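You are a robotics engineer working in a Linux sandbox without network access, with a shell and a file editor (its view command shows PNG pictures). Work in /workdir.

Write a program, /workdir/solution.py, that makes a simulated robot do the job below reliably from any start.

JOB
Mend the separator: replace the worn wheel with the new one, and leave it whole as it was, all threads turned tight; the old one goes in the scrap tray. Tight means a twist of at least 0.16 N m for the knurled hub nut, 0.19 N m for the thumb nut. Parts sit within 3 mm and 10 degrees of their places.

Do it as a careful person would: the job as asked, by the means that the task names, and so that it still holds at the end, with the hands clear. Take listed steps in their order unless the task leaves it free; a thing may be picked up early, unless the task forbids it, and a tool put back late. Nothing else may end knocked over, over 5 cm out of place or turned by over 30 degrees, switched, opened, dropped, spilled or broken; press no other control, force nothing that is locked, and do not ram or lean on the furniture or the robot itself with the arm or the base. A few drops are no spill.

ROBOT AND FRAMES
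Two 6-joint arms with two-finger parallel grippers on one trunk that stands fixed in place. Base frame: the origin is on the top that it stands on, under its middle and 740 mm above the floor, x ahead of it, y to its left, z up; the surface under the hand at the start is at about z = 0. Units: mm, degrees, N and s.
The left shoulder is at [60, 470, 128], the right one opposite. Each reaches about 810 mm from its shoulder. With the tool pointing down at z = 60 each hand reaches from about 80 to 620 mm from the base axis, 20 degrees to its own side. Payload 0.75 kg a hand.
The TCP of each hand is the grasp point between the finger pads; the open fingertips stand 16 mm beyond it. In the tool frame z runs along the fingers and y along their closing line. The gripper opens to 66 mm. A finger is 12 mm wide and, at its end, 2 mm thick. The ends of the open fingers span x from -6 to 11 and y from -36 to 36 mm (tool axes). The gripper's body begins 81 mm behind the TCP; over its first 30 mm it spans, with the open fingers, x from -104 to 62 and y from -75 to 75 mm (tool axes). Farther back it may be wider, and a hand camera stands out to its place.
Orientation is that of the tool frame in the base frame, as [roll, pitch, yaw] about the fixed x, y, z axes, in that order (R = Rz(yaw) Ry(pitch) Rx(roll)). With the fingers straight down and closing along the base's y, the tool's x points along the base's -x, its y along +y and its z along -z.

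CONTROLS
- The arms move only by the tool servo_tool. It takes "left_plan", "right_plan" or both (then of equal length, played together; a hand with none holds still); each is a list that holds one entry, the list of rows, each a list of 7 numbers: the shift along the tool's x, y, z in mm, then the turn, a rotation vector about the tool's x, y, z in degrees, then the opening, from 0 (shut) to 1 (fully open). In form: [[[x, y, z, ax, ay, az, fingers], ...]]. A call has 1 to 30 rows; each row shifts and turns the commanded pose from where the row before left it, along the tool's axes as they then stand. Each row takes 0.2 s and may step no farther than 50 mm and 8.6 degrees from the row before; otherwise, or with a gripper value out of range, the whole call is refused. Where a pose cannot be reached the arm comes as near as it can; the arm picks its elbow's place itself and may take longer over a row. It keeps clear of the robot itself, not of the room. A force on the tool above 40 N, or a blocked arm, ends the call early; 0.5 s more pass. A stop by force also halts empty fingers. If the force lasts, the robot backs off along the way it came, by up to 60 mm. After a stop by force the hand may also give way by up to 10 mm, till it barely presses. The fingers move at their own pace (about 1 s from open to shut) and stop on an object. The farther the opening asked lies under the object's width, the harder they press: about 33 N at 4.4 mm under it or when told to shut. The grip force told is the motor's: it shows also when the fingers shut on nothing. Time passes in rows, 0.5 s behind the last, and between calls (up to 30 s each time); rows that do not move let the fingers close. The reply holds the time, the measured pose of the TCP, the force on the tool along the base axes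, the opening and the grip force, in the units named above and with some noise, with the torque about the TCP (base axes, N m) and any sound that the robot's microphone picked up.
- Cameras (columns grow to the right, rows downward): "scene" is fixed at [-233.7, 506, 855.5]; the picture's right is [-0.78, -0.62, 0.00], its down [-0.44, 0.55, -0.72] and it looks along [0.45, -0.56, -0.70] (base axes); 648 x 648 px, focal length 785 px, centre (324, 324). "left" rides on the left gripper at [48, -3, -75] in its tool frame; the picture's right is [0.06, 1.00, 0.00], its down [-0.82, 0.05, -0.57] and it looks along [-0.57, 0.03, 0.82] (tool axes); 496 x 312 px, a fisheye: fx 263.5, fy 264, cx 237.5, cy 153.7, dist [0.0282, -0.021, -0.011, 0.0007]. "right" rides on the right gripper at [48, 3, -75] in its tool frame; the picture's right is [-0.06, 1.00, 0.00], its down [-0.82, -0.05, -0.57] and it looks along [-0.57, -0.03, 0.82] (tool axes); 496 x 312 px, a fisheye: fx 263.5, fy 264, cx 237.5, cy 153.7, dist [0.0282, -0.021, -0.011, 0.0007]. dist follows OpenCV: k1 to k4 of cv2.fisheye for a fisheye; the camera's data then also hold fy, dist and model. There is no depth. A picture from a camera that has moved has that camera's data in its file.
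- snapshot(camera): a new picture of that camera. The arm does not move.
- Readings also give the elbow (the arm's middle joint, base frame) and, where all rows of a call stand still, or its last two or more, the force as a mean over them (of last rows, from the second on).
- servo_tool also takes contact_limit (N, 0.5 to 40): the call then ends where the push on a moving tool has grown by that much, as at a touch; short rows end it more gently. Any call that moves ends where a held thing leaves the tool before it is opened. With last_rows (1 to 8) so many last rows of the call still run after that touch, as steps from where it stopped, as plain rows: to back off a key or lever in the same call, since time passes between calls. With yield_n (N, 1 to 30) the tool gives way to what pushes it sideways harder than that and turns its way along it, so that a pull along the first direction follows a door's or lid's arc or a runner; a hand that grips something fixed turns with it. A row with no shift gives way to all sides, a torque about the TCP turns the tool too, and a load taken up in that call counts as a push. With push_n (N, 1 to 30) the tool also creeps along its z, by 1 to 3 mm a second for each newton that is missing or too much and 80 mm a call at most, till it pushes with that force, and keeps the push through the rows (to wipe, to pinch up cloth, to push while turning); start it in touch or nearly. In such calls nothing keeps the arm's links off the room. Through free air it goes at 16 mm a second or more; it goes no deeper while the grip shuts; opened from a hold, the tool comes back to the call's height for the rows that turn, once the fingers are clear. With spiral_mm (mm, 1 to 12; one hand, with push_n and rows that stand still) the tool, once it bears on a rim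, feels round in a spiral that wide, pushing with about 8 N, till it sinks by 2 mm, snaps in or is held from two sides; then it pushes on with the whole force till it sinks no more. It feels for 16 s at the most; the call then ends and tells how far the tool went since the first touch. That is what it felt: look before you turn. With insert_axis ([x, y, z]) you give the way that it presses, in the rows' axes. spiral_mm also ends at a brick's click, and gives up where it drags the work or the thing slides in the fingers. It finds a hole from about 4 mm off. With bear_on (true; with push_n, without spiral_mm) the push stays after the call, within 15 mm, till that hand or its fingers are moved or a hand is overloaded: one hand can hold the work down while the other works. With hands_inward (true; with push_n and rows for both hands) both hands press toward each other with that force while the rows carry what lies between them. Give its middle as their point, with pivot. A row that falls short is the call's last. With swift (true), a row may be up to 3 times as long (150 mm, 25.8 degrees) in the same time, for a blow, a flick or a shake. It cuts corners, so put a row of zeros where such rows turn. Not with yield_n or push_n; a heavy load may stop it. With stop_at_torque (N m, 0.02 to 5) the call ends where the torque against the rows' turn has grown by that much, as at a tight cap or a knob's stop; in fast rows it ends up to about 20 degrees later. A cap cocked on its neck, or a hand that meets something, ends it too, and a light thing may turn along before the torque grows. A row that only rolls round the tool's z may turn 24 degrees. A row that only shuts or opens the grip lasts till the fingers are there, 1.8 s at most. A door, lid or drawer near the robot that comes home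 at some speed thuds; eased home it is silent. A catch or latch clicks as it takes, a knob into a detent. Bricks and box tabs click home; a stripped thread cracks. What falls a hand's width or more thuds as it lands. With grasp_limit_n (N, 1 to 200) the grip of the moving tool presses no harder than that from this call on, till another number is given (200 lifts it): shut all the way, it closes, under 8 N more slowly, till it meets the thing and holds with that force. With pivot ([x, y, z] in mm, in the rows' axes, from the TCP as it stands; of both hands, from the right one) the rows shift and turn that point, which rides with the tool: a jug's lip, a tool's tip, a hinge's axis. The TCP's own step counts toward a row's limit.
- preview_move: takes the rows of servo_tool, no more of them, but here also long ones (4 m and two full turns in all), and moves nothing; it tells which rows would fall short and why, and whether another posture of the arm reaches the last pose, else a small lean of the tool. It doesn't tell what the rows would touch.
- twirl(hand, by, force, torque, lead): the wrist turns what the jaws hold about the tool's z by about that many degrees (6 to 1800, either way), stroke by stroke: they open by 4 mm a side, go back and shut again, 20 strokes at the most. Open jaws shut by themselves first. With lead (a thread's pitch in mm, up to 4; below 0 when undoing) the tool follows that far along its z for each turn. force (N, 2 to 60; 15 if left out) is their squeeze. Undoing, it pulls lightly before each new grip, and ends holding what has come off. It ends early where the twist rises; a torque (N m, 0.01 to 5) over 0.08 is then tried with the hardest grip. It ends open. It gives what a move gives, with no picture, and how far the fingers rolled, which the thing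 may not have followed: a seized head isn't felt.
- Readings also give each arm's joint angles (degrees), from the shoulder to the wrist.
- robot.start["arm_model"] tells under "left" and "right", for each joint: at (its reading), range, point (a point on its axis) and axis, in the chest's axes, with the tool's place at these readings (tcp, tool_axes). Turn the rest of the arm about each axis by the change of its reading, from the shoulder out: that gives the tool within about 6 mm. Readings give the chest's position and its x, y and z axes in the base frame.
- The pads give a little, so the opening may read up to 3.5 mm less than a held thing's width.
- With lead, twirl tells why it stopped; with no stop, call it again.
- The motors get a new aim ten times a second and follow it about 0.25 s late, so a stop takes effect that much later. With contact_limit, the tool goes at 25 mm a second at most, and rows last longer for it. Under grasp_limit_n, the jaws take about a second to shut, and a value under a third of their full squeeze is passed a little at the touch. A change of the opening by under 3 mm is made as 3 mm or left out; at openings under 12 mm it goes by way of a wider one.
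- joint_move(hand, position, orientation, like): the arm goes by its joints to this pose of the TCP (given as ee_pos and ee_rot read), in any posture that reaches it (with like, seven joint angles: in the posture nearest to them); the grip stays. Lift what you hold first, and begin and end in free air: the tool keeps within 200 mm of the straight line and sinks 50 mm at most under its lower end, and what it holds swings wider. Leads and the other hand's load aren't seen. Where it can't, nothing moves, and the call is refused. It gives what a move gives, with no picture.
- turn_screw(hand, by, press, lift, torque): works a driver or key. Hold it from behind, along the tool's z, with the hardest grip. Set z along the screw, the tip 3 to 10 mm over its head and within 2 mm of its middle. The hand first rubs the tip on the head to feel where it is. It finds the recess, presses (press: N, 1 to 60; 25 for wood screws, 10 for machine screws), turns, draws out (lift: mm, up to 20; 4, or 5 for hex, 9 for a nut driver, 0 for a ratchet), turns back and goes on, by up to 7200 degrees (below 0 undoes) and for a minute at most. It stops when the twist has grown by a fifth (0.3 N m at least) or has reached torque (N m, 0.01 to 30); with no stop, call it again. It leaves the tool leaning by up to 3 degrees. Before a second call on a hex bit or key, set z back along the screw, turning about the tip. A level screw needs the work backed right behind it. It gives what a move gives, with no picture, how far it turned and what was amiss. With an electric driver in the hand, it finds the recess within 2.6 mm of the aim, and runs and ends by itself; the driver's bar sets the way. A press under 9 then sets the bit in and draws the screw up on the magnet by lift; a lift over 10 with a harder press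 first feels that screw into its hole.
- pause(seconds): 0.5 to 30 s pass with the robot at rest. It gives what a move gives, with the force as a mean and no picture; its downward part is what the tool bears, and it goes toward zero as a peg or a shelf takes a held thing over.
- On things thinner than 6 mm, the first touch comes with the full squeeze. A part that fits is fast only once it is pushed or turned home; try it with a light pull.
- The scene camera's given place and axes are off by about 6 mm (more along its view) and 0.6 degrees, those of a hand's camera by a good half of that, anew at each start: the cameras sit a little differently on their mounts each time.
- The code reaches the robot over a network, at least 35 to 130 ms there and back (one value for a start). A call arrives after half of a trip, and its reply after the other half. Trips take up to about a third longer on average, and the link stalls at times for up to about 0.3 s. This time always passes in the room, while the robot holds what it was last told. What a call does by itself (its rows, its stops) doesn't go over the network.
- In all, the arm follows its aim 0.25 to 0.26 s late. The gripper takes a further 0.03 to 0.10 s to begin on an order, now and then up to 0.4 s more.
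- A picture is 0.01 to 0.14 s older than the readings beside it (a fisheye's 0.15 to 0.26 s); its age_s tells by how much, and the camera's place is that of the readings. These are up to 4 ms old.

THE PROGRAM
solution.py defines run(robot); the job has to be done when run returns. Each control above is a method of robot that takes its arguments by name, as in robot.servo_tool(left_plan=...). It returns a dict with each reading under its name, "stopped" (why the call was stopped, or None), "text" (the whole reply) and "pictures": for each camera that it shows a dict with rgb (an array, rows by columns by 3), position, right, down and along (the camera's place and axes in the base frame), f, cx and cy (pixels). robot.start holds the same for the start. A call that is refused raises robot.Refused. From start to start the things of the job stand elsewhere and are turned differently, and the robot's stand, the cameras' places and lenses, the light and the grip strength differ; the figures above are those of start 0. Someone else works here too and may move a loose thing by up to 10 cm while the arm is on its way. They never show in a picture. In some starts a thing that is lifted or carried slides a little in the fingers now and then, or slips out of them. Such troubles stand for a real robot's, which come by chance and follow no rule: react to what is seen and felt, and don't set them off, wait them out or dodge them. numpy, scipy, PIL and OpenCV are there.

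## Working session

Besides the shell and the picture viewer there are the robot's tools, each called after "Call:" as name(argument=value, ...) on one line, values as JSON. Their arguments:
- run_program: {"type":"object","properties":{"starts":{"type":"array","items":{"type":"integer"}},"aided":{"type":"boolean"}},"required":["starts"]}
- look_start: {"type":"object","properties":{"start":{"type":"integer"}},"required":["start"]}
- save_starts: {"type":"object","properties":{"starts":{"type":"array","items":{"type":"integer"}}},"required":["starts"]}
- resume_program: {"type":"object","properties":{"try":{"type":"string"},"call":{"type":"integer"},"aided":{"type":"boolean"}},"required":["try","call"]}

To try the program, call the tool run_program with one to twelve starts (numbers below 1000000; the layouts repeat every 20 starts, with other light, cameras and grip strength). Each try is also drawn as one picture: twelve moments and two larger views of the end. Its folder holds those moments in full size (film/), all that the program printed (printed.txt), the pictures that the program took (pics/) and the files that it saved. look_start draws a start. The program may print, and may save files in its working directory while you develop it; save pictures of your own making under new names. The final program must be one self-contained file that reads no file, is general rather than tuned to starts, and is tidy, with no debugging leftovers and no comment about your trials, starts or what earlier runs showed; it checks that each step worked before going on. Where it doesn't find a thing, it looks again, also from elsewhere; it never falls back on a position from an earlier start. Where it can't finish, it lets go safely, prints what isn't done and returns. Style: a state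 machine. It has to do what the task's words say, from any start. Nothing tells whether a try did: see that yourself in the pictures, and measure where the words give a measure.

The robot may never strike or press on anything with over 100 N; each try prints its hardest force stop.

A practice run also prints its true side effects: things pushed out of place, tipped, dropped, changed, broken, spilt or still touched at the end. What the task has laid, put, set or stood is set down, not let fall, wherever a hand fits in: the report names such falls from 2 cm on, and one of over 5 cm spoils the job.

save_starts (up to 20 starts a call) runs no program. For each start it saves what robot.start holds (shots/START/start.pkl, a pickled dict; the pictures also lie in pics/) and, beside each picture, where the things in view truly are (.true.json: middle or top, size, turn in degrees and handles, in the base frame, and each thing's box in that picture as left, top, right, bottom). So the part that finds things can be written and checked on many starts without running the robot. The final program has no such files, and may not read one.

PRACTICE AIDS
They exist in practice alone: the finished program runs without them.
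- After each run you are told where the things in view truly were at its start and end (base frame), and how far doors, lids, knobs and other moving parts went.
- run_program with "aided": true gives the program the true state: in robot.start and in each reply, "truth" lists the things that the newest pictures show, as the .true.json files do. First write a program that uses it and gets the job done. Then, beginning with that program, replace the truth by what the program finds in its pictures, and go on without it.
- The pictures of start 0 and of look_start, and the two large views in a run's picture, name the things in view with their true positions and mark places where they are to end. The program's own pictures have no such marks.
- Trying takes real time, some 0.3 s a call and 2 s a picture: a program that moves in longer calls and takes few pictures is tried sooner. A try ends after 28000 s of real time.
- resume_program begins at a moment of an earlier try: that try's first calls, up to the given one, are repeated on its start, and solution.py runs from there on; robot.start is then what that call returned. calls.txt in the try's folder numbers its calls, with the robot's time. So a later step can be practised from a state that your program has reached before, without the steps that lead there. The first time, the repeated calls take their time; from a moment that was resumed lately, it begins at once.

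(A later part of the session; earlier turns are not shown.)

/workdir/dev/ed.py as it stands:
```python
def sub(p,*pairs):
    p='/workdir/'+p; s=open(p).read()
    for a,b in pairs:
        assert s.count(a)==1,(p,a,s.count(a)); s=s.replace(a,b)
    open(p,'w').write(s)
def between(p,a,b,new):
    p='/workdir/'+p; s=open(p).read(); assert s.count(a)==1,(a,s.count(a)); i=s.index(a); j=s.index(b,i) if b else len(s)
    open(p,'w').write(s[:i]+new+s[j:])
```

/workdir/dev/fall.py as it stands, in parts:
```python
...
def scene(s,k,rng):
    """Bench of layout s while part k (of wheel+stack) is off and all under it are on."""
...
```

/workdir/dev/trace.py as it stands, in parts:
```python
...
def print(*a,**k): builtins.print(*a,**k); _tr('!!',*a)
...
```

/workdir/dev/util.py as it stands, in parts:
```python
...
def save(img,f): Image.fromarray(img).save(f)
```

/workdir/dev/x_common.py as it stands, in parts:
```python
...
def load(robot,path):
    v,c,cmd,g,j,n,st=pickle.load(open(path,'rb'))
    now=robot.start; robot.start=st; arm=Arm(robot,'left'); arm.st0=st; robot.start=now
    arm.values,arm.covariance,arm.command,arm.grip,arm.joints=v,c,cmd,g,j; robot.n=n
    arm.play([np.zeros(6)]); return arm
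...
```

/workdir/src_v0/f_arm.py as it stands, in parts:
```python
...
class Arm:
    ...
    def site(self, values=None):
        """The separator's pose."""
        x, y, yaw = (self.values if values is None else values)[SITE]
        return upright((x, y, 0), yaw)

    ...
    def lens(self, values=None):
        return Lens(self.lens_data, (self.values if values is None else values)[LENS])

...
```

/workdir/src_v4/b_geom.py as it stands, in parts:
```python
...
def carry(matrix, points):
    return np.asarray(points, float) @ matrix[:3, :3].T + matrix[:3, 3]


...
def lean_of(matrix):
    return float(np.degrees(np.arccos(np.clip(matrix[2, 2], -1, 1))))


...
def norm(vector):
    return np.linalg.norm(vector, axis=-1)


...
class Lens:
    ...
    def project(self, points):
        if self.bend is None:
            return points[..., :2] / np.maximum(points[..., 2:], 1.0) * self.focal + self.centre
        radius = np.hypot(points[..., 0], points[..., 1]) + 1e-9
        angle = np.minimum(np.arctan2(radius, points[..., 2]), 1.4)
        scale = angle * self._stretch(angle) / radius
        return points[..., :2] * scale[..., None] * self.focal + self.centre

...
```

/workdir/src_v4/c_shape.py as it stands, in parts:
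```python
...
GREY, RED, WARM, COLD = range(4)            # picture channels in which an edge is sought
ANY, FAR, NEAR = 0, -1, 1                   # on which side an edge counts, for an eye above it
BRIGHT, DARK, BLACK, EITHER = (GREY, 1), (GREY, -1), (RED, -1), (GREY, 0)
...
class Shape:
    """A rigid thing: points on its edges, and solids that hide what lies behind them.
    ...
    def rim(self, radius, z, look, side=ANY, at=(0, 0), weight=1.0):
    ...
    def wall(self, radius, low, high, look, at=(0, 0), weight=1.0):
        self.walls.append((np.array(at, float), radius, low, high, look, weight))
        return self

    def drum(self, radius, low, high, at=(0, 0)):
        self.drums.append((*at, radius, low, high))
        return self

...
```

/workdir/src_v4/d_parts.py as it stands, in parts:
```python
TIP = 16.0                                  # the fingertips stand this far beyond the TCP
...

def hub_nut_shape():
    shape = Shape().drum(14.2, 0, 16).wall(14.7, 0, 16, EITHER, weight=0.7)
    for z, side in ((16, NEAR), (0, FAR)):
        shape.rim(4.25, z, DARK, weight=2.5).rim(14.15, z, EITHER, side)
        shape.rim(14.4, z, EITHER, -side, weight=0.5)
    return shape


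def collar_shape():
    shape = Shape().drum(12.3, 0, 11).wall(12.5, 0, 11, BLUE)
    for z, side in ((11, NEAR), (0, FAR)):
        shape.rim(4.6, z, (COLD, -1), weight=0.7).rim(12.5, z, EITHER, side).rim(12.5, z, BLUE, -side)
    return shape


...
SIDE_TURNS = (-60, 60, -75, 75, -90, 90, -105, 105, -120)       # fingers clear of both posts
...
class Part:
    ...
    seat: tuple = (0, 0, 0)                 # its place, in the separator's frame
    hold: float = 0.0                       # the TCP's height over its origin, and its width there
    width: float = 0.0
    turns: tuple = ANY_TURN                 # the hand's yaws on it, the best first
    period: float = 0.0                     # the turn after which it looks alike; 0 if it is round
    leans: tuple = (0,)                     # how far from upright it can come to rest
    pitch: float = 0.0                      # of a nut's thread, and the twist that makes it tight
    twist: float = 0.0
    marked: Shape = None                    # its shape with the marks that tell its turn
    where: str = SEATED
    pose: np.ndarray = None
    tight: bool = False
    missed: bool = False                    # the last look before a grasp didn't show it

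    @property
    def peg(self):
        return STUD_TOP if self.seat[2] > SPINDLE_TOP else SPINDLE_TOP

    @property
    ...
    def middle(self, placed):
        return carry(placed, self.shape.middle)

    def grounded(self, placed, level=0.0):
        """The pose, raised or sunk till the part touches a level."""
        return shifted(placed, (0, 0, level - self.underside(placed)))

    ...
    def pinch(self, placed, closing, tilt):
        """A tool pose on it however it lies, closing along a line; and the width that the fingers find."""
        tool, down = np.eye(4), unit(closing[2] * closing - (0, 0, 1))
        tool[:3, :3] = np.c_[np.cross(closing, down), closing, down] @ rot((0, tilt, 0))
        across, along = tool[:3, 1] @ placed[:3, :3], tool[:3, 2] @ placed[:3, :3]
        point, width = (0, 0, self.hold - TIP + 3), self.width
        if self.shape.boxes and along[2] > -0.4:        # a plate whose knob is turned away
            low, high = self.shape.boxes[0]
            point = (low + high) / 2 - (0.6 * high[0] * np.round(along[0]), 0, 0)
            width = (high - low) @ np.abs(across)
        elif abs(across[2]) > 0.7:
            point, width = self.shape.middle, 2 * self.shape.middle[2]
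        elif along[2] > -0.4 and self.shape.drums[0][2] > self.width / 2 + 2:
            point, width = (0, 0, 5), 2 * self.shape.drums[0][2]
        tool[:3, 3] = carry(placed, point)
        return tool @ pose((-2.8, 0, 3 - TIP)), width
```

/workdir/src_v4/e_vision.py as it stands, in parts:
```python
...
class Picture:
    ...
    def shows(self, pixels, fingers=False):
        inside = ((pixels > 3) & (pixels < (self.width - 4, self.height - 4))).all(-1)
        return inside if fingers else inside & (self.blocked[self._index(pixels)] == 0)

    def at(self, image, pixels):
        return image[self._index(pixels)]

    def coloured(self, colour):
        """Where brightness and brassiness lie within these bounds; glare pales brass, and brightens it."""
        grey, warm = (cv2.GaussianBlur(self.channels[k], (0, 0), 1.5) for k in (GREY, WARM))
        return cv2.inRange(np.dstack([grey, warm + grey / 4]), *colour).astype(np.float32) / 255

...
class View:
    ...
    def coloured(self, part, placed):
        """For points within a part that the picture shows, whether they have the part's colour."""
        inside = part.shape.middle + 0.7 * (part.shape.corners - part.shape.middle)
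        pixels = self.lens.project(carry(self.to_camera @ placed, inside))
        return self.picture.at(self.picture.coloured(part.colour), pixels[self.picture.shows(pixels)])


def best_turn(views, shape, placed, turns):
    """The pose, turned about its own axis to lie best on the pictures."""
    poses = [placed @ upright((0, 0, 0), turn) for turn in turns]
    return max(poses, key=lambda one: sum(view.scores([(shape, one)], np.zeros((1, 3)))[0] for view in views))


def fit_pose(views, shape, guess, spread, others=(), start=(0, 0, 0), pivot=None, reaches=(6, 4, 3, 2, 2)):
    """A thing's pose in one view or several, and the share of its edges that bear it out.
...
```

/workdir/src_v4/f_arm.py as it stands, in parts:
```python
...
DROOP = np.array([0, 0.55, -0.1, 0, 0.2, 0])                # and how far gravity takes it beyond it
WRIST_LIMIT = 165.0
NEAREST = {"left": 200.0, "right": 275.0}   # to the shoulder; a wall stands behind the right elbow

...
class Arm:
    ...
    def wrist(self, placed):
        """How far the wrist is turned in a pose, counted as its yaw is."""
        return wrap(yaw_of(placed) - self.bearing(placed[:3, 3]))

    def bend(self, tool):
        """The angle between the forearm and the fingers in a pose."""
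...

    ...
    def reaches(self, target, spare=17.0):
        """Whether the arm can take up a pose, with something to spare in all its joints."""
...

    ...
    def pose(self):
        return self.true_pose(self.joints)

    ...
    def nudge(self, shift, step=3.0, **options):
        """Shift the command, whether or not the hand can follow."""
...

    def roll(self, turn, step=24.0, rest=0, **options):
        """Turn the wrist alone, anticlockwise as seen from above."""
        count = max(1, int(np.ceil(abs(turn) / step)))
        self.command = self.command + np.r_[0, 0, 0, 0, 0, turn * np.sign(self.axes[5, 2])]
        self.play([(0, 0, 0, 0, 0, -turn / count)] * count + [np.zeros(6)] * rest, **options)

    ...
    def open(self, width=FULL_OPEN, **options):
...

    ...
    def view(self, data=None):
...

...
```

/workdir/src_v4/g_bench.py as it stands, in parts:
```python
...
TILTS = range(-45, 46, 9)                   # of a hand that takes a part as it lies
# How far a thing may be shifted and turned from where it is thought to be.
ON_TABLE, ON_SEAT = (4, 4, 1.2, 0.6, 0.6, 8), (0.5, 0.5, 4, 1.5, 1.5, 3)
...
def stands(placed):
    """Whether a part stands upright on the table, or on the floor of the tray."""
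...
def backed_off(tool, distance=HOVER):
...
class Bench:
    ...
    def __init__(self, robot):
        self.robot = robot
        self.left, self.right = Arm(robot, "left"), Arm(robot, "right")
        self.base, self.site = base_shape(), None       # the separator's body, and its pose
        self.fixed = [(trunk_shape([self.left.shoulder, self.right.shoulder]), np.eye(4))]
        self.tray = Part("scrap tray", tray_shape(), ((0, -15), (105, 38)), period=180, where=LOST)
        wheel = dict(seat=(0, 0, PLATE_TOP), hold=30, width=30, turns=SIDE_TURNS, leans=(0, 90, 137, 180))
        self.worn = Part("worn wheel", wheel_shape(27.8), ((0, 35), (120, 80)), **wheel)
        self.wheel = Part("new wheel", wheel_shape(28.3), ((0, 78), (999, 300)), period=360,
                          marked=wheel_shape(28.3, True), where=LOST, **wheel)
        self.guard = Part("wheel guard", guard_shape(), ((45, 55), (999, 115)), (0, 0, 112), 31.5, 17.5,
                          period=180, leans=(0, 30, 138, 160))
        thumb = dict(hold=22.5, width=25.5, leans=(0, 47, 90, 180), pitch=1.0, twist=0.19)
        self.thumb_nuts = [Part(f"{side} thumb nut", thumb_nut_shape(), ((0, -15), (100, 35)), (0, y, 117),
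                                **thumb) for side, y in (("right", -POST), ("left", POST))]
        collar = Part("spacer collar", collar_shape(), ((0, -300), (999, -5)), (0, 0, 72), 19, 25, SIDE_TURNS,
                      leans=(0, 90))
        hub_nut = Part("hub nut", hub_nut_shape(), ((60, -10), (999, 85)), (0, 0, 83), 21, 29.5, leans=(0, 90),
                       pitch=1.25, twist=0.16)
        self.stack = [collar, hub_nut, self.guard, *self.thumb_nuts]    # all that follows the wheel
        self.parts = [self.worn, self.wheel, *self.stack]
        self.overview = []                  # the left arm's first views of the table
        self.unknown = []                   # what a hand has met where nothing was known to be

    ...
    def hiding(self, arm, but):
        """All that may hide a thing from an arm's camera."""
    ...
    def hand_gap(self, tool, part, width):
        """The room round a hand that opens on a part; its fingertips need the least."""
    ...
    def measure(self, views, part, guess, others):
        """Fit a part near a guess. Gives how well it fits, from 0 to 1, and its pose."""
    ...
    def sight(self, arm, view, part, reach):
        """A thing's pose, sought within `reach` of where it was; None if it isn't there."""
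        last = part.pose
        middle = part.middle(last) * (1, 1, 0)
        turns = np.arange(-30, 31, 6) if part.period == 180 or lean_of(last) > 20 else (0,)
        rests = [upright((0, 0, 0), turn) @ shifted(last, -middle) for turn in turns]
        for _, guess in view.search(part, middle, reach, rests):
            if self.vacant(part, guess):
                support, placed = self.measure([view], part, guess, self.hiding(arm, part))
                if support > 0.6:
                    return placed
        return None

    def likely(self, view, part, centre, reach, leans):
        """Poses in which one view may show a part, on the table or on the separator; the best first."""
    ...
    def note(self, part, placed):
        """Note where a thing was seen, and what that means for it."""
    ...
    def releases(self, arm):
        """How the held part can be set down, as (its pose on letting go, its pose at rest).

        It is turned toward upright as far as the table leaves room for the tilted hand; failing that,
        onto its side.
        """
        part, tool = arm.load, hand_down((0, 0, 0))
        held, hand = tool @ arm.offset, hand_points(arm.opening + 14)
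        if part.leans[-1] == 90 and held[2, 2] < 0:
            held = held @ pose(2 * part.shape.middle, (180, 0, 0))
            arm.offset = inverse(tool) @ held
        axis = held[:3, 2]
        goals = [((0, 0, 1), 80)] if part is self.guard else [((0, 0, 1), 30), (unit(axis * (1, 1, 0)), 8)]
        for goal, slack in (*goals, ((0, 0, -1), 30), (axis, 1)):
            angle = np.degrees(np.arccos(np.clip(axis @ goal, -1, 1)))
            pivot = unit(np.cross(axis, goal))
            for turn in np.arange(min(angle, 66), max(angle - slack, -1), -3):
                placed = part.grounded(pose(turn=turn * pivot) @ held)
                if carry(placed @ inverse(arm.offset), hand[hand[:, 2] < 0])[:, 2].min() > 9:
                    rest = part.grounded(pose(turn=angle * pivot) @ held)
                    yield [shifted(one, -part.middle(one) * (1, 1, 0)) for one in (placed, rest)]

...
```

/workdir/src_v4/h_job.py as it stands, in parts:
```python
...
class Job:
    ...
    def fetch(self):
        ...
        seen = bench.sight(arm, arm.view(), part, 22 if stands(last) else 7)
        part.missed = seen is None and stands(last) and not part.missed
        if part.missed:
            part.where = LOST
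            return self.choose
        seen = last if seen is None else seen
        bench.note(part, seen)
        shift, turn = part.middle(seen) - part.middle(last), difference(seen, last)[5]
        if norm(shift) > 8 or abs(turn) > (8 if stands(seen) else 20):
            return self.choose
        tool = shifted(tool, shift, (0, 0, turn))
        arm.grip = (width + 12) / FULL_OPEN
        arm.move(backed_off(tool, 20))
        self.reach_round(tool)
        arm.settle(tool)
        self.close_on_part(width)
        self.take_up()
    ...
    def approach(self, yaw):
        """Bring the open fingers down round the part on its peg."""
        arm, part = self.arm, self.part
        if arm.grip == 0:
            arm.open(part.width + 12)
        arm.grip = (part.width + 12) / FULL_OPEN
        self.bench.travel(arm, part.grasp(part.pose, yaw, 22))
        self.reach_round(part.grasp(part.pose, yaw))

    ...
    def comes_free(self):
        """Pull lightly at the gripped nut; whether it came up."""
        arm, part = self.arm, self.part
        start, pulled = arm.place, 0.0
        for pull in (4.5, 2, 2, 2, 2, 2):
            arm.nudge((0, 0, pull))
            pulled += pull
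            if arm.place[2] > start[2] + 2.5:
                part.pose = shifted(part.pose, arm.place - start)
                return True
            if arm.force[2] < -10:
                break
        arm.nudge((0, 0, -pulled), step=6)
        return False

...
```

```bash
cd /workdir && cat dev/fall_test.py; echo -----; cat dev/plan_test.py; echo ----; cat runs/017_start64/printed.txt; ls runs/017_start64 runs/017_start64/states | head -60
```

```text
from fall import *
import time
# plan the whole righting of fallen parts, assuming each step goes as planned
C=Counter(); F=pickle.load(open('/workdir/dev/falls.pkl','rb')); part=int(sys.argv[1]); of=int(sys.argv[2])
for n,(s,k,P) in list(enumerate(F))[part::of]:
    if len(sys.argv)>3 and str(k) not in sys.argv[3]: continue
    b,p=scene(s,k,None); rel=p.middle(P)-b.site[:3,3]; low=p.underside(P)
    if norm(rel)>400: continue
    where='table' if low<8 else 'plate' if low<100 else 'top'; L=lean_of(P); t0=time.process_time()
    if p.leans[-1]==90 and L>90: P=P@pose(2*p.shape.middle,(180,0,0))
    if stands(P): P=upright(P[:3,3],yaw_of(P))
    b.note(p,P); steps=''
    try:
        while p.where==ASTRAY:
            if len(steps)>60: raise Trouble('endless')
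            arm,tool,width=b.rough_grasp(p); steps+=f' {arm.side[0]}{180-lean_of(tool):.0f}/{width:.0f}'
            arm.load=p; arm.offset=inverse(tool)@p.pose; p.where=HELD; arm.opening=arm.span=width-2
            pl,rest=b.free_spot(arm); arm.load=None; b.note(p,rest); steps+=f'>{lean_of(pl):.0f}>{lean_of(rest):.0f}'
        r='ok%d'%steps.count('/')
    except Trouble as e: r='FAIL'; steps+=' '+str(e)
    if r=='FAIL' or steps.count('/')>3: print(n,int(b.site[0,3]),p.name,rel.round(),f'lean {L:.0f}',steps,f'{time.process_time()-t0:.0f}s',flush=True)
    C[(p.name[-8:],r)]+=1
for k in sorted(C): print(k,C[k])
-----
from off import *
import time
W={0:(160,-38,-178),1:(105,2,92),2:(147,7,-55),3:(163,59,120),4:(315,-177,-176),5:(263,-109,111),6:(219,29,80),7:(199,147,-30),8:(277,-82,-87),9:(204,-112,33),10:(333,-132,-110),11:(379,-141,-127),12:(286,-115,164),13:(377,-129,119),14:(283,-118,-139),15:(243,193,-20),16:(156,-88,31),17:(337,-144,-71),18:(174,68,54),19:(366,-135,4)}
def put(arm,T):
    q=arm.joints
    for sh in np.linspace(0,1,9)[1:]:
        pass
    arm.joints=arm.solve(T,q)
def walk(b,arm,T):
    for one in [*b.route(arm,T),T]:
        here=arm.pose; d=difference(one,here)
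        for sh in (.25,.5,.75,1): arm.joints=arm.solve(shifted(here,sh*d[:3],sh*d[3:]),arm.joints)
        assert ((arm.joints>arm.limits[:,0])&(arm.joints<arm.limits[:,1])).all(),('limit',arm.joints)
def carry_to(b,arm,p,tool,width):
    arm.opening=width+12; arm.grip=0; walk(b,arm,backed_off(tool)); walk(b,arm,tool)
    arm.load=p; arm.offset=inverse(tool)@p.pose; p.where=HELD; arm.opening=arm.span=width-2
    arm.joints=arm.solve(backed_off(tool,32),arm.joints)
    pl,rest=b.free_spot(arm); T=pl@inverse(arm.offset); walk(b,arm,shifted(T,(0,0,22))); arm.load=None; arm.joints=arm.solve(backed_off(T),arm.joints); b.note(p,rest); return rest
for s,(x,y,yaw) in W.items():
    if len(sys.argv)>1 and str(s) not in sys.argv[1:]: continue
    X=230 if s in(5,15,16) else 280 if s in (0,13) else 330
    b=Bench(Fake(pickle.load(open(f'shots/{s}/start.pkl','rb'))))
    b.site=upright((X,60,0)); b.fixed+=[(b.base,b.site),(leaflet_shape(),b.site@pickle.load(open('/tmp/leaf.pkl','rb'))[s])]; b.tray.pose=upright((X+10,320,0)); b.tray.where=LOOSE
    for p in b.parts:
        if p.where==SEATED: p.pose=b.seat(p)
    t0=time.process_time()
    b.note(b.wheel,upright((x,y,0),yaw+90))
    msg=f'{s} {b.wheel.where}'
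    try:
        if b.wheel.where==ASTRAY:
            arm,tool,width=b.rough_grasp(b.wheel); msg+=f' {arm.side[0]} t{tilt_of(tool)[1]:.0f}'
            rest=carry_to(b,arm,b.wheel,tool,width); msg+=f'->{(rest[:2,3]-(X,60)).astype(int)}{b.wheel.where[0]}'
            walk(b,arm,hand_down((arm.shoulder[0] + 240, 0.93 * arm.shoulder[1], 270)))
        arm=b.left
        for p in b.stack[::-1]:
            rest=carry_to(b,arm,p,p.grasp(p.pose,p.turns[0]),p.width); msg+=f' {(rest[:2,3]-(X,60)).round().astype(int)}{p.where[0]}'
        b.worn.where=SCRAPPED; b.worn.pose=upright((X+10,320,4))
        for p in (b.wheel,*b.stack):
            tool=b.fitting_grasp(p,p.pose); arm.opening=p.width+16; walk(b,arm,backed_off(tool)); arm.joints=arm.solve(backed_off(tool,32),arm.joints)
            arm.load=p; arm.offset=inverse(tool)@p.pose; p.where=HELD; arm.opening=p.width; seat=b.seat(p)
            yw=0 if not p.pitch else arm.bearing(seat[:3,3])+WRIST_LIMIT-yaw_of(arm.pose)+yaw_of(arm.load_pose)
            walk(b,arm,upright((*seat[:2,3],p.peg+18),yw)@inverse(arm.offset)); arm.load=None; p.where=SEATED; p.pose=seat
        msg+=' ok'
    except (Trouble,AssertionError,TypeError) as e: msg+=' TROUBLE '+p.name+' '+str(e)
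    print(msg,f'{time.process_time()-t0:.0f}s',flush=True)
----
DROP new wheel at d 69 z 136
put_on: the new wheel has slipped out of the fingers
fetch: the fingers missed the new wheel
the spacer collar sits badly in the fingers
DROP wheel guard at d 40 z 135
put_on: the wheel guard has slipped out of the fingers
fetch: no hand gets at the wheel guard
fetch: no hand gets at the wheel guard
fetch: no hand gets at the wheel guard
fetch: no hand gets at the wheel guard
Not done: the wheel guard isn't on its seat; the right thumb nut isn't on its seat; the left thumb nut isn't on its seat.
END t 1071.5 cpu 159
runs/017_start64:
calls.txt
film
film.png
log.pkl
pics
printed.txt
seen
solution.py
start.pkl
states
trace.txt

runs/017_start64/states:
0_survey.pkl
105_unscrew.pkl
11_find.pkl
155_draw_off.pkl
156_park.pkl
163_lift_off.pkl
171_draw_off.pkl
172_park.pkl
178_unscrew.pkl
17_find.pkl
225_draw_off.pkl
226_park.pkl
233_lift_off.pkl
241_draw_off.pkl
242_park.pkl
248_lift_off.pkl
256_draw_off.pkl
257_scrap.pkl
265_fetch.pkl
272_put_on.pkl
276_recover.pkl
278_find.pkl
286_fetch.pkl
298_recover.pkl
300_find.pkl
310_fetch.pkl
320_park.pkl
327_fetch.pkl
338_park.pkl
344_fetch.pkl
34_fetch.pkl
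350_put_on.pkl
356_press_home.pkl
365_check_seated.pkl
366_fetch.pkl
374_put_on.pkl
384_park.pkl
390_fetch.pkl
398_put_on.pkl
405_press_home.pkl
407_check_seated.pkl
408_fetch.pkl
416_put_on.pkl
423_start_thread.pkl
431_screw_down.pkl
45_park.pkl
```

```bash
cd /workdir && grep -n "DROP" runs/017_start64/trace.txt; tail -32 runs/017_start64/trace.txt | cut -c1-260; ls runs/017_start64/states | sort -n | tail -14; ls runs/017_start64/film; cat dev/fall.py | head -60
```

```text
146:!! DROP ('put_on', 'new wheel') [-24.19  64.64   0.  ] [299.18 127.31 135.95]
277:!! DROP ('put_on', 'wheel guard') [ -8.66 -39.56   0.  ] [316.74  23.07 134.89]
   roll -2 [476] tcp [324.9,60.8,102.5] w 36 op 28.8 F [1.5,-2.8,0.8] Mz 0.31
   roll -2 [477] tcp [324.7,60.8,102.4] w 34 op 28.8 F [-0.4,-1.1,0.5] Mz 0.30
== check_seated [hub nut] call 479 t 981 cpu 101
   seated hub nut -> 0.5561697888701786 T[330.,60.]z83y-171t0 sup 0.86 d[-0.,0.,0.6,0.3,0.9,0.]
== fetch [wheel guard] call 480 t 981 cpu 102
   sight [482] left wheel guard -> [164.4,223.4,-1.1,-44.7,0.] T[171.,223.]z0y-135t0 sup 1.00 d[-0.2,0.,-0.3,-0.1,-0.5,0.]
   lower [484] tcp [164.8,222.6,26.9] w 23 op 30.0 F [0.6,0.6,1.2] Mz 0.00 err [-1.4,1.,-3.4,0.4,0.4,0.2]
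   settle [487] err [0.6,-0.1,-0.4,1.1,0.1,-0.]
   shut [488] tcp [166.3,220.3,30.3] w 22 op 16.4 F [-0.1,0.5,-0.1] Mz 0.04 sq 32.7
== put_on [wheel guard] call 489 t 995 cpu 102
!! DROP ('put_on', 'wheel guard') [ -8.66 -39.56   0.  ] [316.74  23.07 134.89]
!! put_on: the wheel guard has slipped out of the fingers
== recover [wheel guard] call 493 t 1002 cpu 103
== find [wheel guard] call 495 t 1004 cpu 103
   likely [497] wheel guard -> ['[245.3,40.2,23.1,-0.3,133.1]'] T[248.,37.]z-8y-91t173  cpu 147
   pinpoint [503] wheel guard [245.3,40.2,23.1,-0.3,133.1] -> [241.2,39.1,25.2,-0.9,172.5] T[248.,37.]z-8y-91t173 ['0.35', '0.34', '0.76', '0.76', '0.42', '0.33', '0.19', '0.29', '0.14', '0.17', '0.22', '0.41', '0.50', '0.40', '0.97', '0.97']  cpu 154
   note wheel guard astray
== fetch [wheel guard] call 503 t 1046 cpu 154
!! fetch: no hand gets at the wheel guard
== recover [wheel guard] call 503 t 1046 cpu 155
== fetch [wheel guard] call 504 t 1055 cpu 155
!! fetch: no hand gets at the wheel guard
== recover [wheel guard] call 504 t 1055 cpu 156
== fetch [wheel guard] call 505 t 1057 cpu 156
!! fetch: no hand gets at the wheel guard
== recover [wheel guard] call 505 t 1057 cpu 158
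== fetch [wheel guard] call 506 t 1060 cpu 158
!! fetch: no hand gets at the wheel guard
== finish [wheel guard] call 506 t 1060 cpu 159
!! Not done: the wheel guard isn't on its seat; the right thumb nut isn't on its seat; the left thumb nut isn't on its seat.
drags [0.,2.,2.,1.,1.,-4.,1.,3.,4.,0.,5.,2.,2.,4.,1.,1.,2.,3.,3.,1.,2.,3.,-0.,-2.]
!! END t 1071.5 cpu 159
431_screw_down.pkl
479_check_seated.pkl
480_fetch.pkl
489_put_on.pkl
493_recover.pkl
495_find.pkl
503_fetch.pkl
503_recover.pkl
504_fetch.pkl
504_recover.pkl
505_fetch.pkl
505_recover.pkl
506_fetch.pkl
506_finish.pkl
00_0s.png
01_60s.png
02_84s.png
03_138s.png
04_195s.png
05_247s.png
06_348s.png
07_434s.png
08_602s.png
09_830s.png
10_926s.png
11_1071s.png
# rest poses of dropped parts in my own rough model of the bench
from off import *
import mujoco
def geoms(shape):
    s=''
    for x,y,r,lo,hi in shape.drums: s+=f'<geom type="cylinder" size="{r/1e3} {(hi-lo)/2e3}" pos="{x/1e3} {y/1e3} {(hi+lo)/2e3}"/>'
    for lo,hi in shape.boxes: s+='<geom type="box" size="%f %f %f" pos="%f %f %f"/>'%(*((hi-lo)/2e3),*((hi+lo)/2e3))
    return s
def at(T):
    q=Rotation.from_matrix(T[:3,:3]).as_quat(); return 'pos="%f %f %f" quat="%f %f %f %f"'%(*(T[:3,3]/1e3),q[3],*q[:3])
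def fall(b,part,T,v,w):
    xml='<mujoco><option timestep="0.001" cone="elliptic"/><default><geom friction="0.5 0.002 0.0002" condim="6" solref="0.004 0.6" density="3000"/></default><worldbody><geom type="plane" size="2 2 .1"/>'
    for shape,P in b.things(part): xml+=f'<body {at(P)}>{geoms(shape)}</body>'
    xml+=f'<body name="p" {at(T)}><freejoint/>{geoms(part.shape)}</body></worldbody></mujoco>'
    m=mujoco.MjModel.from_xml_string(xml); d=mujoco.MjData(m); d.qvel[:3]=v/1e3; d.qvel[3:]=w
    for k in range(40):
        mujoco.mj_step(m,d,100)
        if k>3 and norm(d.qvel)<.02: break
    P=np.eye(4); P[:3,3]=d.qpos[:3]*1e3; P[:3,:3]=Rotation.from_quat(np.r_[d.qpos[4:7],d.qpos[3]]).as_matrix(); return P
def scene(s,k,rng):
    """Bench of layout s while part k (of wheel+stack) is off and all under it are on."""
    X=230 if s in(5,15,16) else 280 if s in (0,13) else 330
    b=Bench(Fake(pickle.load(open(f'/workdir/shots/{s}/start.pkl','rb'))))
    b.site=upright((X,60,0)); b.fixed+=[(b.base,b.site),(leaflet_shape(),b.site@pickle.load(open('/workdir/dev/leaf.pkl','rb'))[s])]; b.tray.pose=upright((X+10,320,0)); b.tray.where=LOOSE
    order=[b.wheel,*b.stack]; b.worn.where=SCRAPPED; b.worn.pose=upright((X+10,320,4))
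    spots={330:[(-150,-60,0),(-140,100,0),(-40,140,0),(-210,40,-45),(-100,100,0),(-100,40,0)],280:[(-120,-98,0),(-177,2,0),(-38,141,0),(-157,119,-45),(-119,42,0),(-119,-21,0)],230:[(-60,-140,0),(-24,142,0),(-119,17,0),(-164,177,-45),(-85,142,0),(-120,83,0)]}[X]
    for i,p in enumerate(order):
        x,y,a=spots[i]; p.where,p.pose=(SEATED,b.seat(p)) if i<k else (LOOSE,b.site@upright((x,y,0),a))
    return b,order[k]
if __name__=='__main__':
    rng=np.random.default_rng(1); out=[]
    for n in range(360):
        s=int(rng.integers(20)); k=n%6; b,p=scene(s,k,rng); seat=b.seat(p); u=rng.uniform(.35,1)
        way=(seat[:3,3]-p.pose[:3,3])*(1,1,0); z=p.peg+18+(rng.uniform(0,30) if p.peg<100 else 0)
        T=upright(p.pose[:3,3]+u*way+(0,0,z),yaw_of(p.pose)*(1-u))@pose(turn=rng.normal(0,3,3))
        P=fall(b,p,T,unit(way)*rng.uniform(0,160)*rng.choice([-1,1]),rng.normal(0,1,3)); out.append((s,k,P))
    pickle.dump(out,open('/workdir/dev/falls.pkl','wb'))
```

```bash
cd /workdir && ls runs/017_start64/seen | tail -4; cp runs/017_start64/seen/503_pin.jpg /tmp/a.jpg; dev/py - <<'E' 2>&1 | tail -5
from PIL import Image
a=Image.open('/tmp/a.jpg'); print(a.size); a.thumbnail((1000,1400)); a.save('/tmp/a.png')
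E
cat dev/py
```

```text
480_seated.jpg
482_sight.jpg
497_likely.jpg
503_pin.jpg
(992, 1872)
#!/bin/bash
PYTHONPATH=/workdir/dev:$PYTHONPATH exec python3 "$@"
```

View /tmp/a.png

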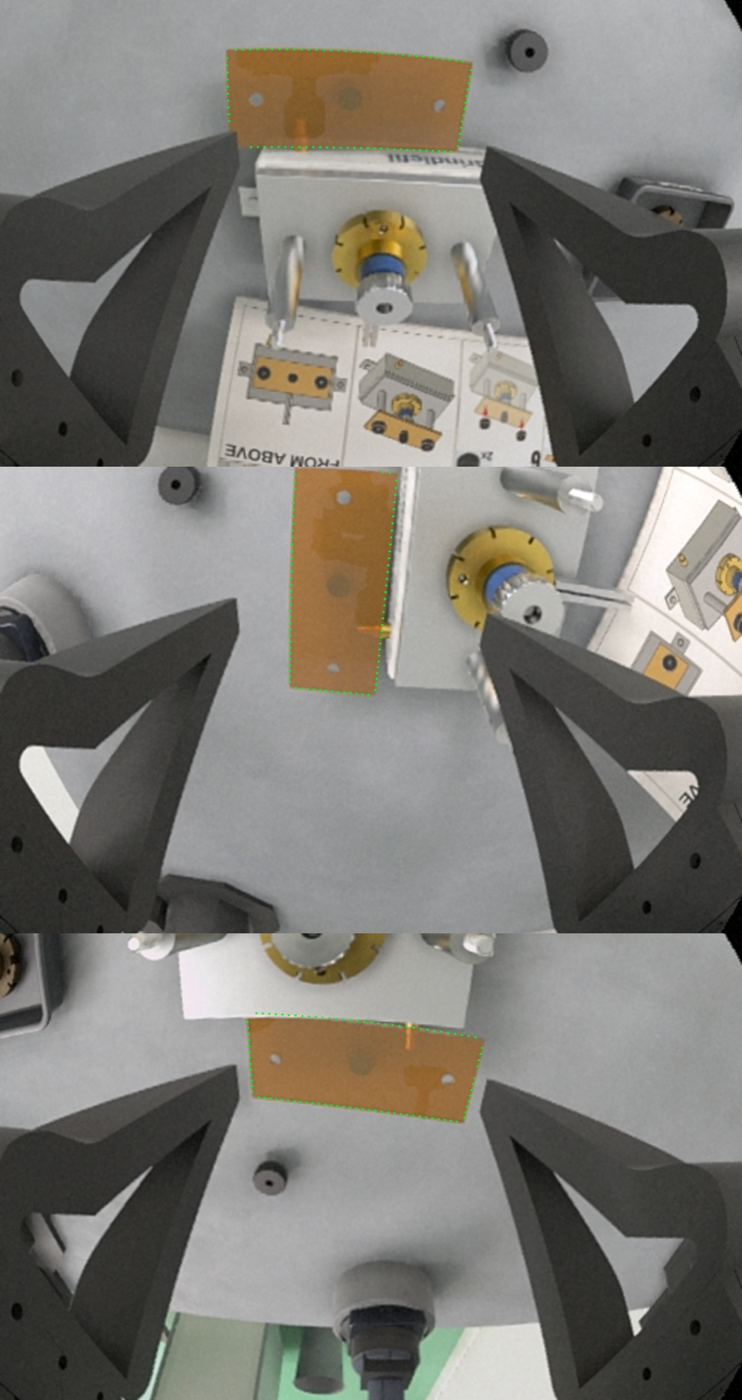

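```bash
cd /workdir && dev/py - <<'E'
import glob,re
from collections import Counter
C=Counter(); n=0
for f in sorted(glob.glob('runs/01[2-7]_*/printed.txt')):
    L=open(f).read().splitlines(); n+=1
    for i,l in enumerate(L):
        if 'slipped out' in l and not (i and L[i-1].startswith('DROP')): C[l]+=1
print(n); [print(v,k) for k,v in C.most_common()]
E
dev/py dev/fall_test.py 0 1 3 2>&1 | tail -30
```

```text
64
5 put_on: the new wheel has slipped out of the fingers
5 park: the new wheel has slipped out of the fingers
4 put_on: the wheel guard has slipped out of the fingers
2 fetch: the hub nut has slipped out of the fingers
2 park: the hub nut has slipped out of the fingers
2 scrap: the worn wheel has slipped out of the fingers
2 park: the spacer collar has slipped out of the fingers
1 put_on: the left thumb nut has slipped out of the fingers
1 put_on: the spacer collar has slipped out of the fingers
1 draw_off: the spacer collar has slipped out of the fingers
1 put_on: the hub nut has slipped out of the fingers
1 fetch: the new wheel has slipped out of the fingers
1 park: the right thumb nut has slipped out of the fingers
1 park: the left thumb nut has slipped out of the fingers
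3 230 wheel guard [-93.  50.  12.] lean 180  no hand gets at the wheel guard 1s
51 280 wheel guard [-75.  14.  15.] lean 135  no hand gets at the wheel guard 1s
63 330 wheel guard [-177.   36.   15.] lean 135  no hand gets at the wheel guard 1s
93 330 wheel guard [-111.   19.   15.] lean 135  no hand gets at the wheel guard 1s
123 280 wheel guard [-77.  -2.  15.] lean 135  no hand gets at the wheel guard 1s
141 330 wheel guard [-82.   6.  17.] lean 171  no hand gets at the wheel guard 1s
147 330 wheel guard [-111.   19.   15.] lean 135  no hand gets at the wheel guard 1s
189 280 wheel guard [-79.  30.  15.] lean 135  no hand gets at the wheel guard 1s
213 330 wheel guard [-180.   42.   15.] lean 135  no hand gets at the wheel guard 1s
237 330 wheel guard [-124.   19.   15.] lean 135  no hand gets at the wheel guard 1s
261 280 wheel guard [-117.   94.   15.] lean 135  no hand gets at the wheel guard 1s
('el guard', 'FAIL') 11
('el guard', 'ok0') 2
('el guard', 'ok1') 39
('el guard', 'ok2') 8
```

```bash
cd /workdir && dev/py - <<'E'
from ed import *
between('src/d_parts.py','def hub_nut_shape():','def collar_shape():','''def hub_nut_shape():
    shape = Shape().drum(14.2, 4, 16).drum(8, 0, 4).wall(14.7, 4, 16, EITHER, weight=0.7)
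    for z, side in ((16, NEAR), (4, FAR)):
        shape.rim(14.15, z, EITHER, side).rim(14.4, z, EITHER, -side, weight=0.5)
    return shape.rim(4.25, 16, DARK, weight=2.5).rim(5.2, 0, EITHER, weight=2).rim(8, 0, EITHER)


''')
sub('src/d_parts.py',
('''    marked: Shape = None                    # its shape with the marks that tell its turn
''','''    marked: Shape = None                    # its shape with the marks that tell its turn
    plain_top: bool = False                 # only the plainness of its top tells which way up it is
'''),
('''    def grounded(self, placed, level=0.0):''','''    def overturned(self, placed):
        return placed @ pose(2 * self.shape.middle, (180, 0, 0))

    def grounded(self, placed, level=0.0):'''),
('point, width = (0, 0, self.hold - TIP + 3), self.width','point, width = (0, 0, self.hold - TIP + 1.5 - 1.5 * along[2]), self.width'))
sub('src/e_vision.py',
('''        return self.picture.at(self.picture.coloured(part.colour), pixels[self.picture.shows(pixels)])
''','''        return self.picture.at(self.picture.coloured(part.colour), pixels[self.picture.shows(pixels)])

    def roughness(self, centre):
        """How far the brightness strays from an even slope, along the spokes of a level ring."""
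        radii, angle = np.arange(6, 12.1, 0.5), np.radians(np.arange(0, 360, 10))
        points = centre + radii[:, None, None] * np.c_[np.cos(angle), np.sin(angle), 0 * angle]
        pixels = self.lens.project(carry(self.to_camera, points)).astype(np.float32)
        grey = cv2.remap(cv2.GaussianBlur(self.picture.channels[GREY], (0, 0), 1), pixels, None, cv2.INTER_LINEAR)
        return np.percentile(np.ptp(grey - np.vander(radii, 2) @ np.polyfit(radii, grey, 1), axis=0), 75)
'''))
sub('src/g_bench.py',
('thumb = dict(hold=22.5,','thumb = dict(hold=24,'),
('''(0, 0, 72), 19, 25, SIDE_TURNS,
                      leans=(0, 90))''','''(0, 0, 72), 20.5, 25, SIDE_TURNS,
                      leans=(0, 90))'''),
('''(0, 0, 83), 21, 29.5, leans=(0, 90),
                       pitch=1.25, twist=0.16)''','''(0, 0, 83), 22.5, 29.5,
                       leans=(0, 90, 180), pitch=1.25, twist=0.16, plain_top=True)'''),
('''# How far a thing may be shifted and turned''','''PLAIN = 7.0                                 # a flat face looks less rough than this from close by
# How far a thing may be shifted and turned'''),
('''                support, placed = self.measure([view], part, guess, self.hiding(arm, part))
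                if support > 0.6:
''','''                support, placed = self.measure([view], part, guess, self.hiding(arm, part))
                if part.plain_top and abs(placed[2, 2]) > 0.97:
                    if (view.roughness(part.middle(placed) + part.shape.middle) < PLAIN) != (placed[2, 2] > 0):
                        support, placed = self.measure([view], part, part.overturned(placed), self.hiding(arm, part))
                if support > 0.6:
'''),
('held = held @ pose(2 * part.shape.middle, (180, 0, 0))','held = part.overturned(held)'))
sub('src/h_job.py',
('''        if norm(shift) > 8 or abs(turn) > (8 if stands(seen) else 20):''','''        if norm(shift) > 8 or abs(turn) > (8 if stands(seen) else 20) or seen[:3, 2] @ last[:3, 2] < 0:'''),
('''        arm.nudge((0, 0, -pulled), step=6)
''','''        arm.relax(pulled)
'''),
('''        if arm.grip == 0:
            arm.open(part.width + 11)
''','''        if arm.grip == 0:
            arm.relax()
            arm.open(part.width + 11)
'''))
sub('src/f_arm.py',
('''    def roll(self, turn,''','''    def relax(self, pulled=0.0):
        """Take a downward push out of the command, or an upward pull of at most so many millimetres."""
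        shift = np.clip(self.force[2] / STIFFNESS, -pulled, 6)
        if abs(shift) > 1.5:
            self.nudge((0, 0, shift), step=6)

    def roll(self, turn,'''),
('''WRIST_LIMIT = 165.0
''','''STIFFNESS = 1.3                             # the hand's push for each millimetre that it is held back
WRIST_LIMIT = 165.0
'''))
E
python3 dev/build.py lib && (timeout 570 dev/py dev/fall_test.py 0 2 > /tmp/f0.txt 2>&1 & timeout 570 dev/py dev/fall_test.py 1 2 > /tmp/f1.txt 2>&1; wait; cat /tmp/f0.txt /tmp/f1.txt | cut -c1-170)
```

```text
10 330 right thumb nut [-282.  -20.   12.] lean 90  no hand gets at the right thumb nut 3s
26 330 hub nut [-24.  88.   8.] lean 0  no hand gets at the hub nut 9s
74 280 hub nut [-63.  75.  14.] lean 90  l18/16>90>90 l0/16>90>90 l0/16>90>90 l0/16>90>90 l0/16>90>90 endless 16s
100 330 right thumb nut [-60. -28.   8.] lean 180  no hand gets at the right thumb nut 10s
224 330 hub nut [ 81. 118.  14.] lean 90  no hand gets at the hub nut 3s
230 230 hub nut [-158.   71.    8.] lean 180  l45/30>96>90 l0/16>90>90 l45/30>6>0 r0/30>0>0 28s
3 230 wheel guard [-93.  50.  12.] lean 180  no hand gets at the wheel guard 1s
51 280 wheel guard [-75.  14.  15.] lean 135  no hand gets at the wheel guard 1s
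63 330 wheel guard [-177.   36.   15.] lean 135  no hand gets at the wheel guard 1s
93 330 wheel guard [-111.   19.   15.] lean 135  no hand gets at the wheel guard 1s
123 280 wheel guard [-77.  -2.  15.] lean 135  no hand gets at the wheel guard 1s
141 330 wheel guard [-82.   6.  17.] lean 171  no hand gets at the wheel guard 1s
147 330 wheel guard [-111.   19.   15.] lean 135  no hand gets at the wheel guard 1s
155 330 left thumb nut [59. 53. 11.] lean 40  no hand gets at the left thumb nut 3s
189 280 wheel guard [-79.  30.  15.] lean 135  no hand gets at the wheel guard 1s
199 230 spacer collar [-33.  38.  62.] lean 90  l9/11>90>90 l0/11>90>90 l0/11>90>90 l0/11>90>90 l0/11>90>90 l0/11>90>90 endless 11s
213 330 wheel guard [-180.   42.   15.] lean 135  no hand gets at the wheel guard 1s
237 330 wheel guard [-124.   19.   15.] lean 135  no hand gets at the wheel guard 1s
251 330 left thumb nut [-28.  29.  62.] lean 90  no hand gets at the left thumb nut 5s
261 280 wheel guard [-117.   94.   15.] lean 135  no hand gets at the wheel guard 1s
('el guard', 'FAIL') 11
('el guard', 'ok0') 2
('el guard', 'ok1') 39
('el guard', 'ok2') 8
('humb nut', 'FAIL') 2
('humb nut', 'ok0') 1
('humb nut', 'ok1') 27
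('humb nut', 'ok2') 26
('humb nut', 'ok3') 2
('r collar', 'FAIL') 1
('r collar', 'ok0') 4
('r collar', 'ok1') 52
('r collar', 'ok2') 2
```

```bash
cd /workdir && cat > /tmp/g1.py <<'E'
from fall import *
F=pickle.load(open('/workdir/dev/falls.pkl','rb'))
for n in (51,63,93,123,147,189,213,237,261):
    s,k,P=F[n]; b,p=scene(s,k,None); b.note(p,P)
    print(n,(p.middle(P)-b.site[:3,3]).round(),'axis',P[:3,2].round(2))
    for arm in (b.left,b.right):
        for c in (P[:3,2],-P[:3,2]):
            out=[]
            for tilt in (-45,-27,0,27,45):
                tool,width=p.pinch(P,c,tilt)
                out.append(f"{180-lean_of(tool):.0f}:r{int(arm.reaches(tool))}{int(arm.reaches(backed_off(tool)))} b{arm.bend(tool):.0f} w{arm.wrist(tool):.0f} g{b.hand_gap(tool,p,width):.0f},{b.hand_gap(backed_off(tool),p,width):.0f}")
            if arm is b.left: print('  ',arm.side,' | '.join(out))
E
dev/py /tmp/g1.py
```

```text
51 [-75.  14.  15.] axis [ 0.7  -0.07 -0.71]
   left 60:r11 b66 w-28 g-6,0 | 51:r11 b75 w-28 g0,0 | 45:r11 b97 w-28 g0,0 | 51:r00 b124 w-27 g0,0 | 60:r00 b150 w-27 g-53,-8
   left 60:r00 b149 w153 g-6,0 | 51:r00 b123 w152 g0,0 | 45:r00 b96 w152 g0,0 | 51:r00 b74 w152 g0,0 | 60:r00 b66 w152 g-53,-8
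63 [-177.   36.   15.] axis [ 0.66 -0.24 -0.71]
   left 60:r11 b72 w-36 g-6,0 | 51:r11 b79 w-36 g0,0 | 45:r11 b97 w-35 g0,0 | 51:r00 b118 w-35 g6,1 | 60:r00 b132 w-34 g-53,-8
   left 60:r00 b132 w145 g-6,5 | 51:r00 b118 w145 g0,0 | 45:r00 b97 w144 g0,0 | 51:r00 b78 w144 g0,0 | 60:r00 b71 w144 g-53,-8
93 [-111.   19.   15.] axis [ 0.69 -0.16 -0.71]
   left 60:r11 b73 w-37 g-6,0 | 51:r11 b82 w-37 g0,0 | 45:r11 b103 w-37 g0,0 | 51:r00 b129 w-36 g0,0 | 60:r00 b151 w-36 g-53,-8
   left 60:r00 b151 w144 g-6,3 | 51:r00 b128 w143 g0,0 | 45:r00 b102 w143 g0,0 | 51:r00 b82 w143 g0,0 | 60:r00 b73 w143 g-53,-8
123 [-77.  -2.  15.] axis [ 0.7  -0.06 -0.71]
   left 60:r11 b65 w-26 g-6,0 | 51:r11 b74 w-26 g0,0 | 45:r11 b97 w-26 g0,0 | 51:r00 b128 w-25 g0,0 | 60:r00 b150 w-25 g-53,-8
   left 60:r00 b150 w155 g-6,0 | 51:r00 b127 w154 g0,0 | 45:r00 b97 w154 g0,0 | 51:r00 b74 w154 g0,0 | 60:r00 b64 w154 g-53,-8
147 [-111.   19.   15.] axis [ 0.7  -0.11 -0.71]
   left 60:r11 b70 w-33 g-6,1 | 51:r11 b79 w-33 g0,0 | 45:r11 b100 w-33 g0,0 | 51:r00 b127 w-32 g0,0 | 60:r00 b151 w-32 g-53,-8
   left 60:r00 b151 w148 g-6,1 | 51:r00 b126 w147 g0,0 | 45:r00 b100 w147 g0,0 | 51:r00 b78 w147 g0,0 | 60:r00 b70 w147 g-53,-8
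189 [-79.  30.  15.] axis [ 0.71  0.01 -0.71]
   left 60:r11 b62 w-21 g-6,0 | 51:r11 b69 w-21 g0,0 | 45:r11 b90 w-21 g0,0 | 51:r00 b117 w-21 g0,0 | 60:r00 b136 w-20 g-53,-8
   left 60:r00 b135 w159 g-6,0 | 51:r00 b116 w159 g0,0 | 45:r00 b90 w159 g0,0 | 51:r00 b69 w159 g0,0 | 60:r00 b61 w159 g-53,-8
213 [-180.   42.   15.] axis [ 0.68 -0.18 -0.71]
   left 60:r11 b68 w-31 g-6,0 | 51:r11 b75 w-31 g0,0 | 45:r11 b93 w-30 g0,0 | 51:r10 b115 w-30 g6,8 | 60:r00 b130 w-29 g-53,-8
   left 60:r00 b129 w150 g-6,2 | 51:r00 b115 w150 g5,0 | 45:r00 b93 w149 g0,0 | 51:r00 b75 w149 g0,0 | 60:r00 b68 w149 g-53,-8
237 [-124.   19.   15.] axis [ 0.66 -0.24 -0.71]
   left 60:r11 b77 w-43 g-6,0 | 51:r11 b86 w-42 g0,0 | 45:r11 b105 w-42 g0,0 | 51:r00 b129 w-41 g0,0 | 60:r00 b148 w-41 g-53,-8
   left 60:r00 b146 w139 g-6,7 | 51:r00 b128 w138 g0,0 | 45:r00 b105 w138 g0,0 | 51:r00 b85 w137 g0,0 | 60:r00 b77 w137 g-53,-8
261 [-117.   94.   15.] axis [ 0.64 -0.29 -0.71]
   left 60:r11 b77 w-45 g-6,0 | 51:r11 b82 w-45 g0,3 | 45:r11 b95 w-44 g0,0 | 51:r10 b111 w-43 g0,0 | 60:r00 b120 w-43 g-53,-8
   left 60:r00 b120 w137 g-6,0 | 51:r00 b111 w136 g0,0 | 45:r00 b95 w135 g0,0 | 51:r00 b82 w135 g0,2 | 60:r00 b77 w135 g-53,-8
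```

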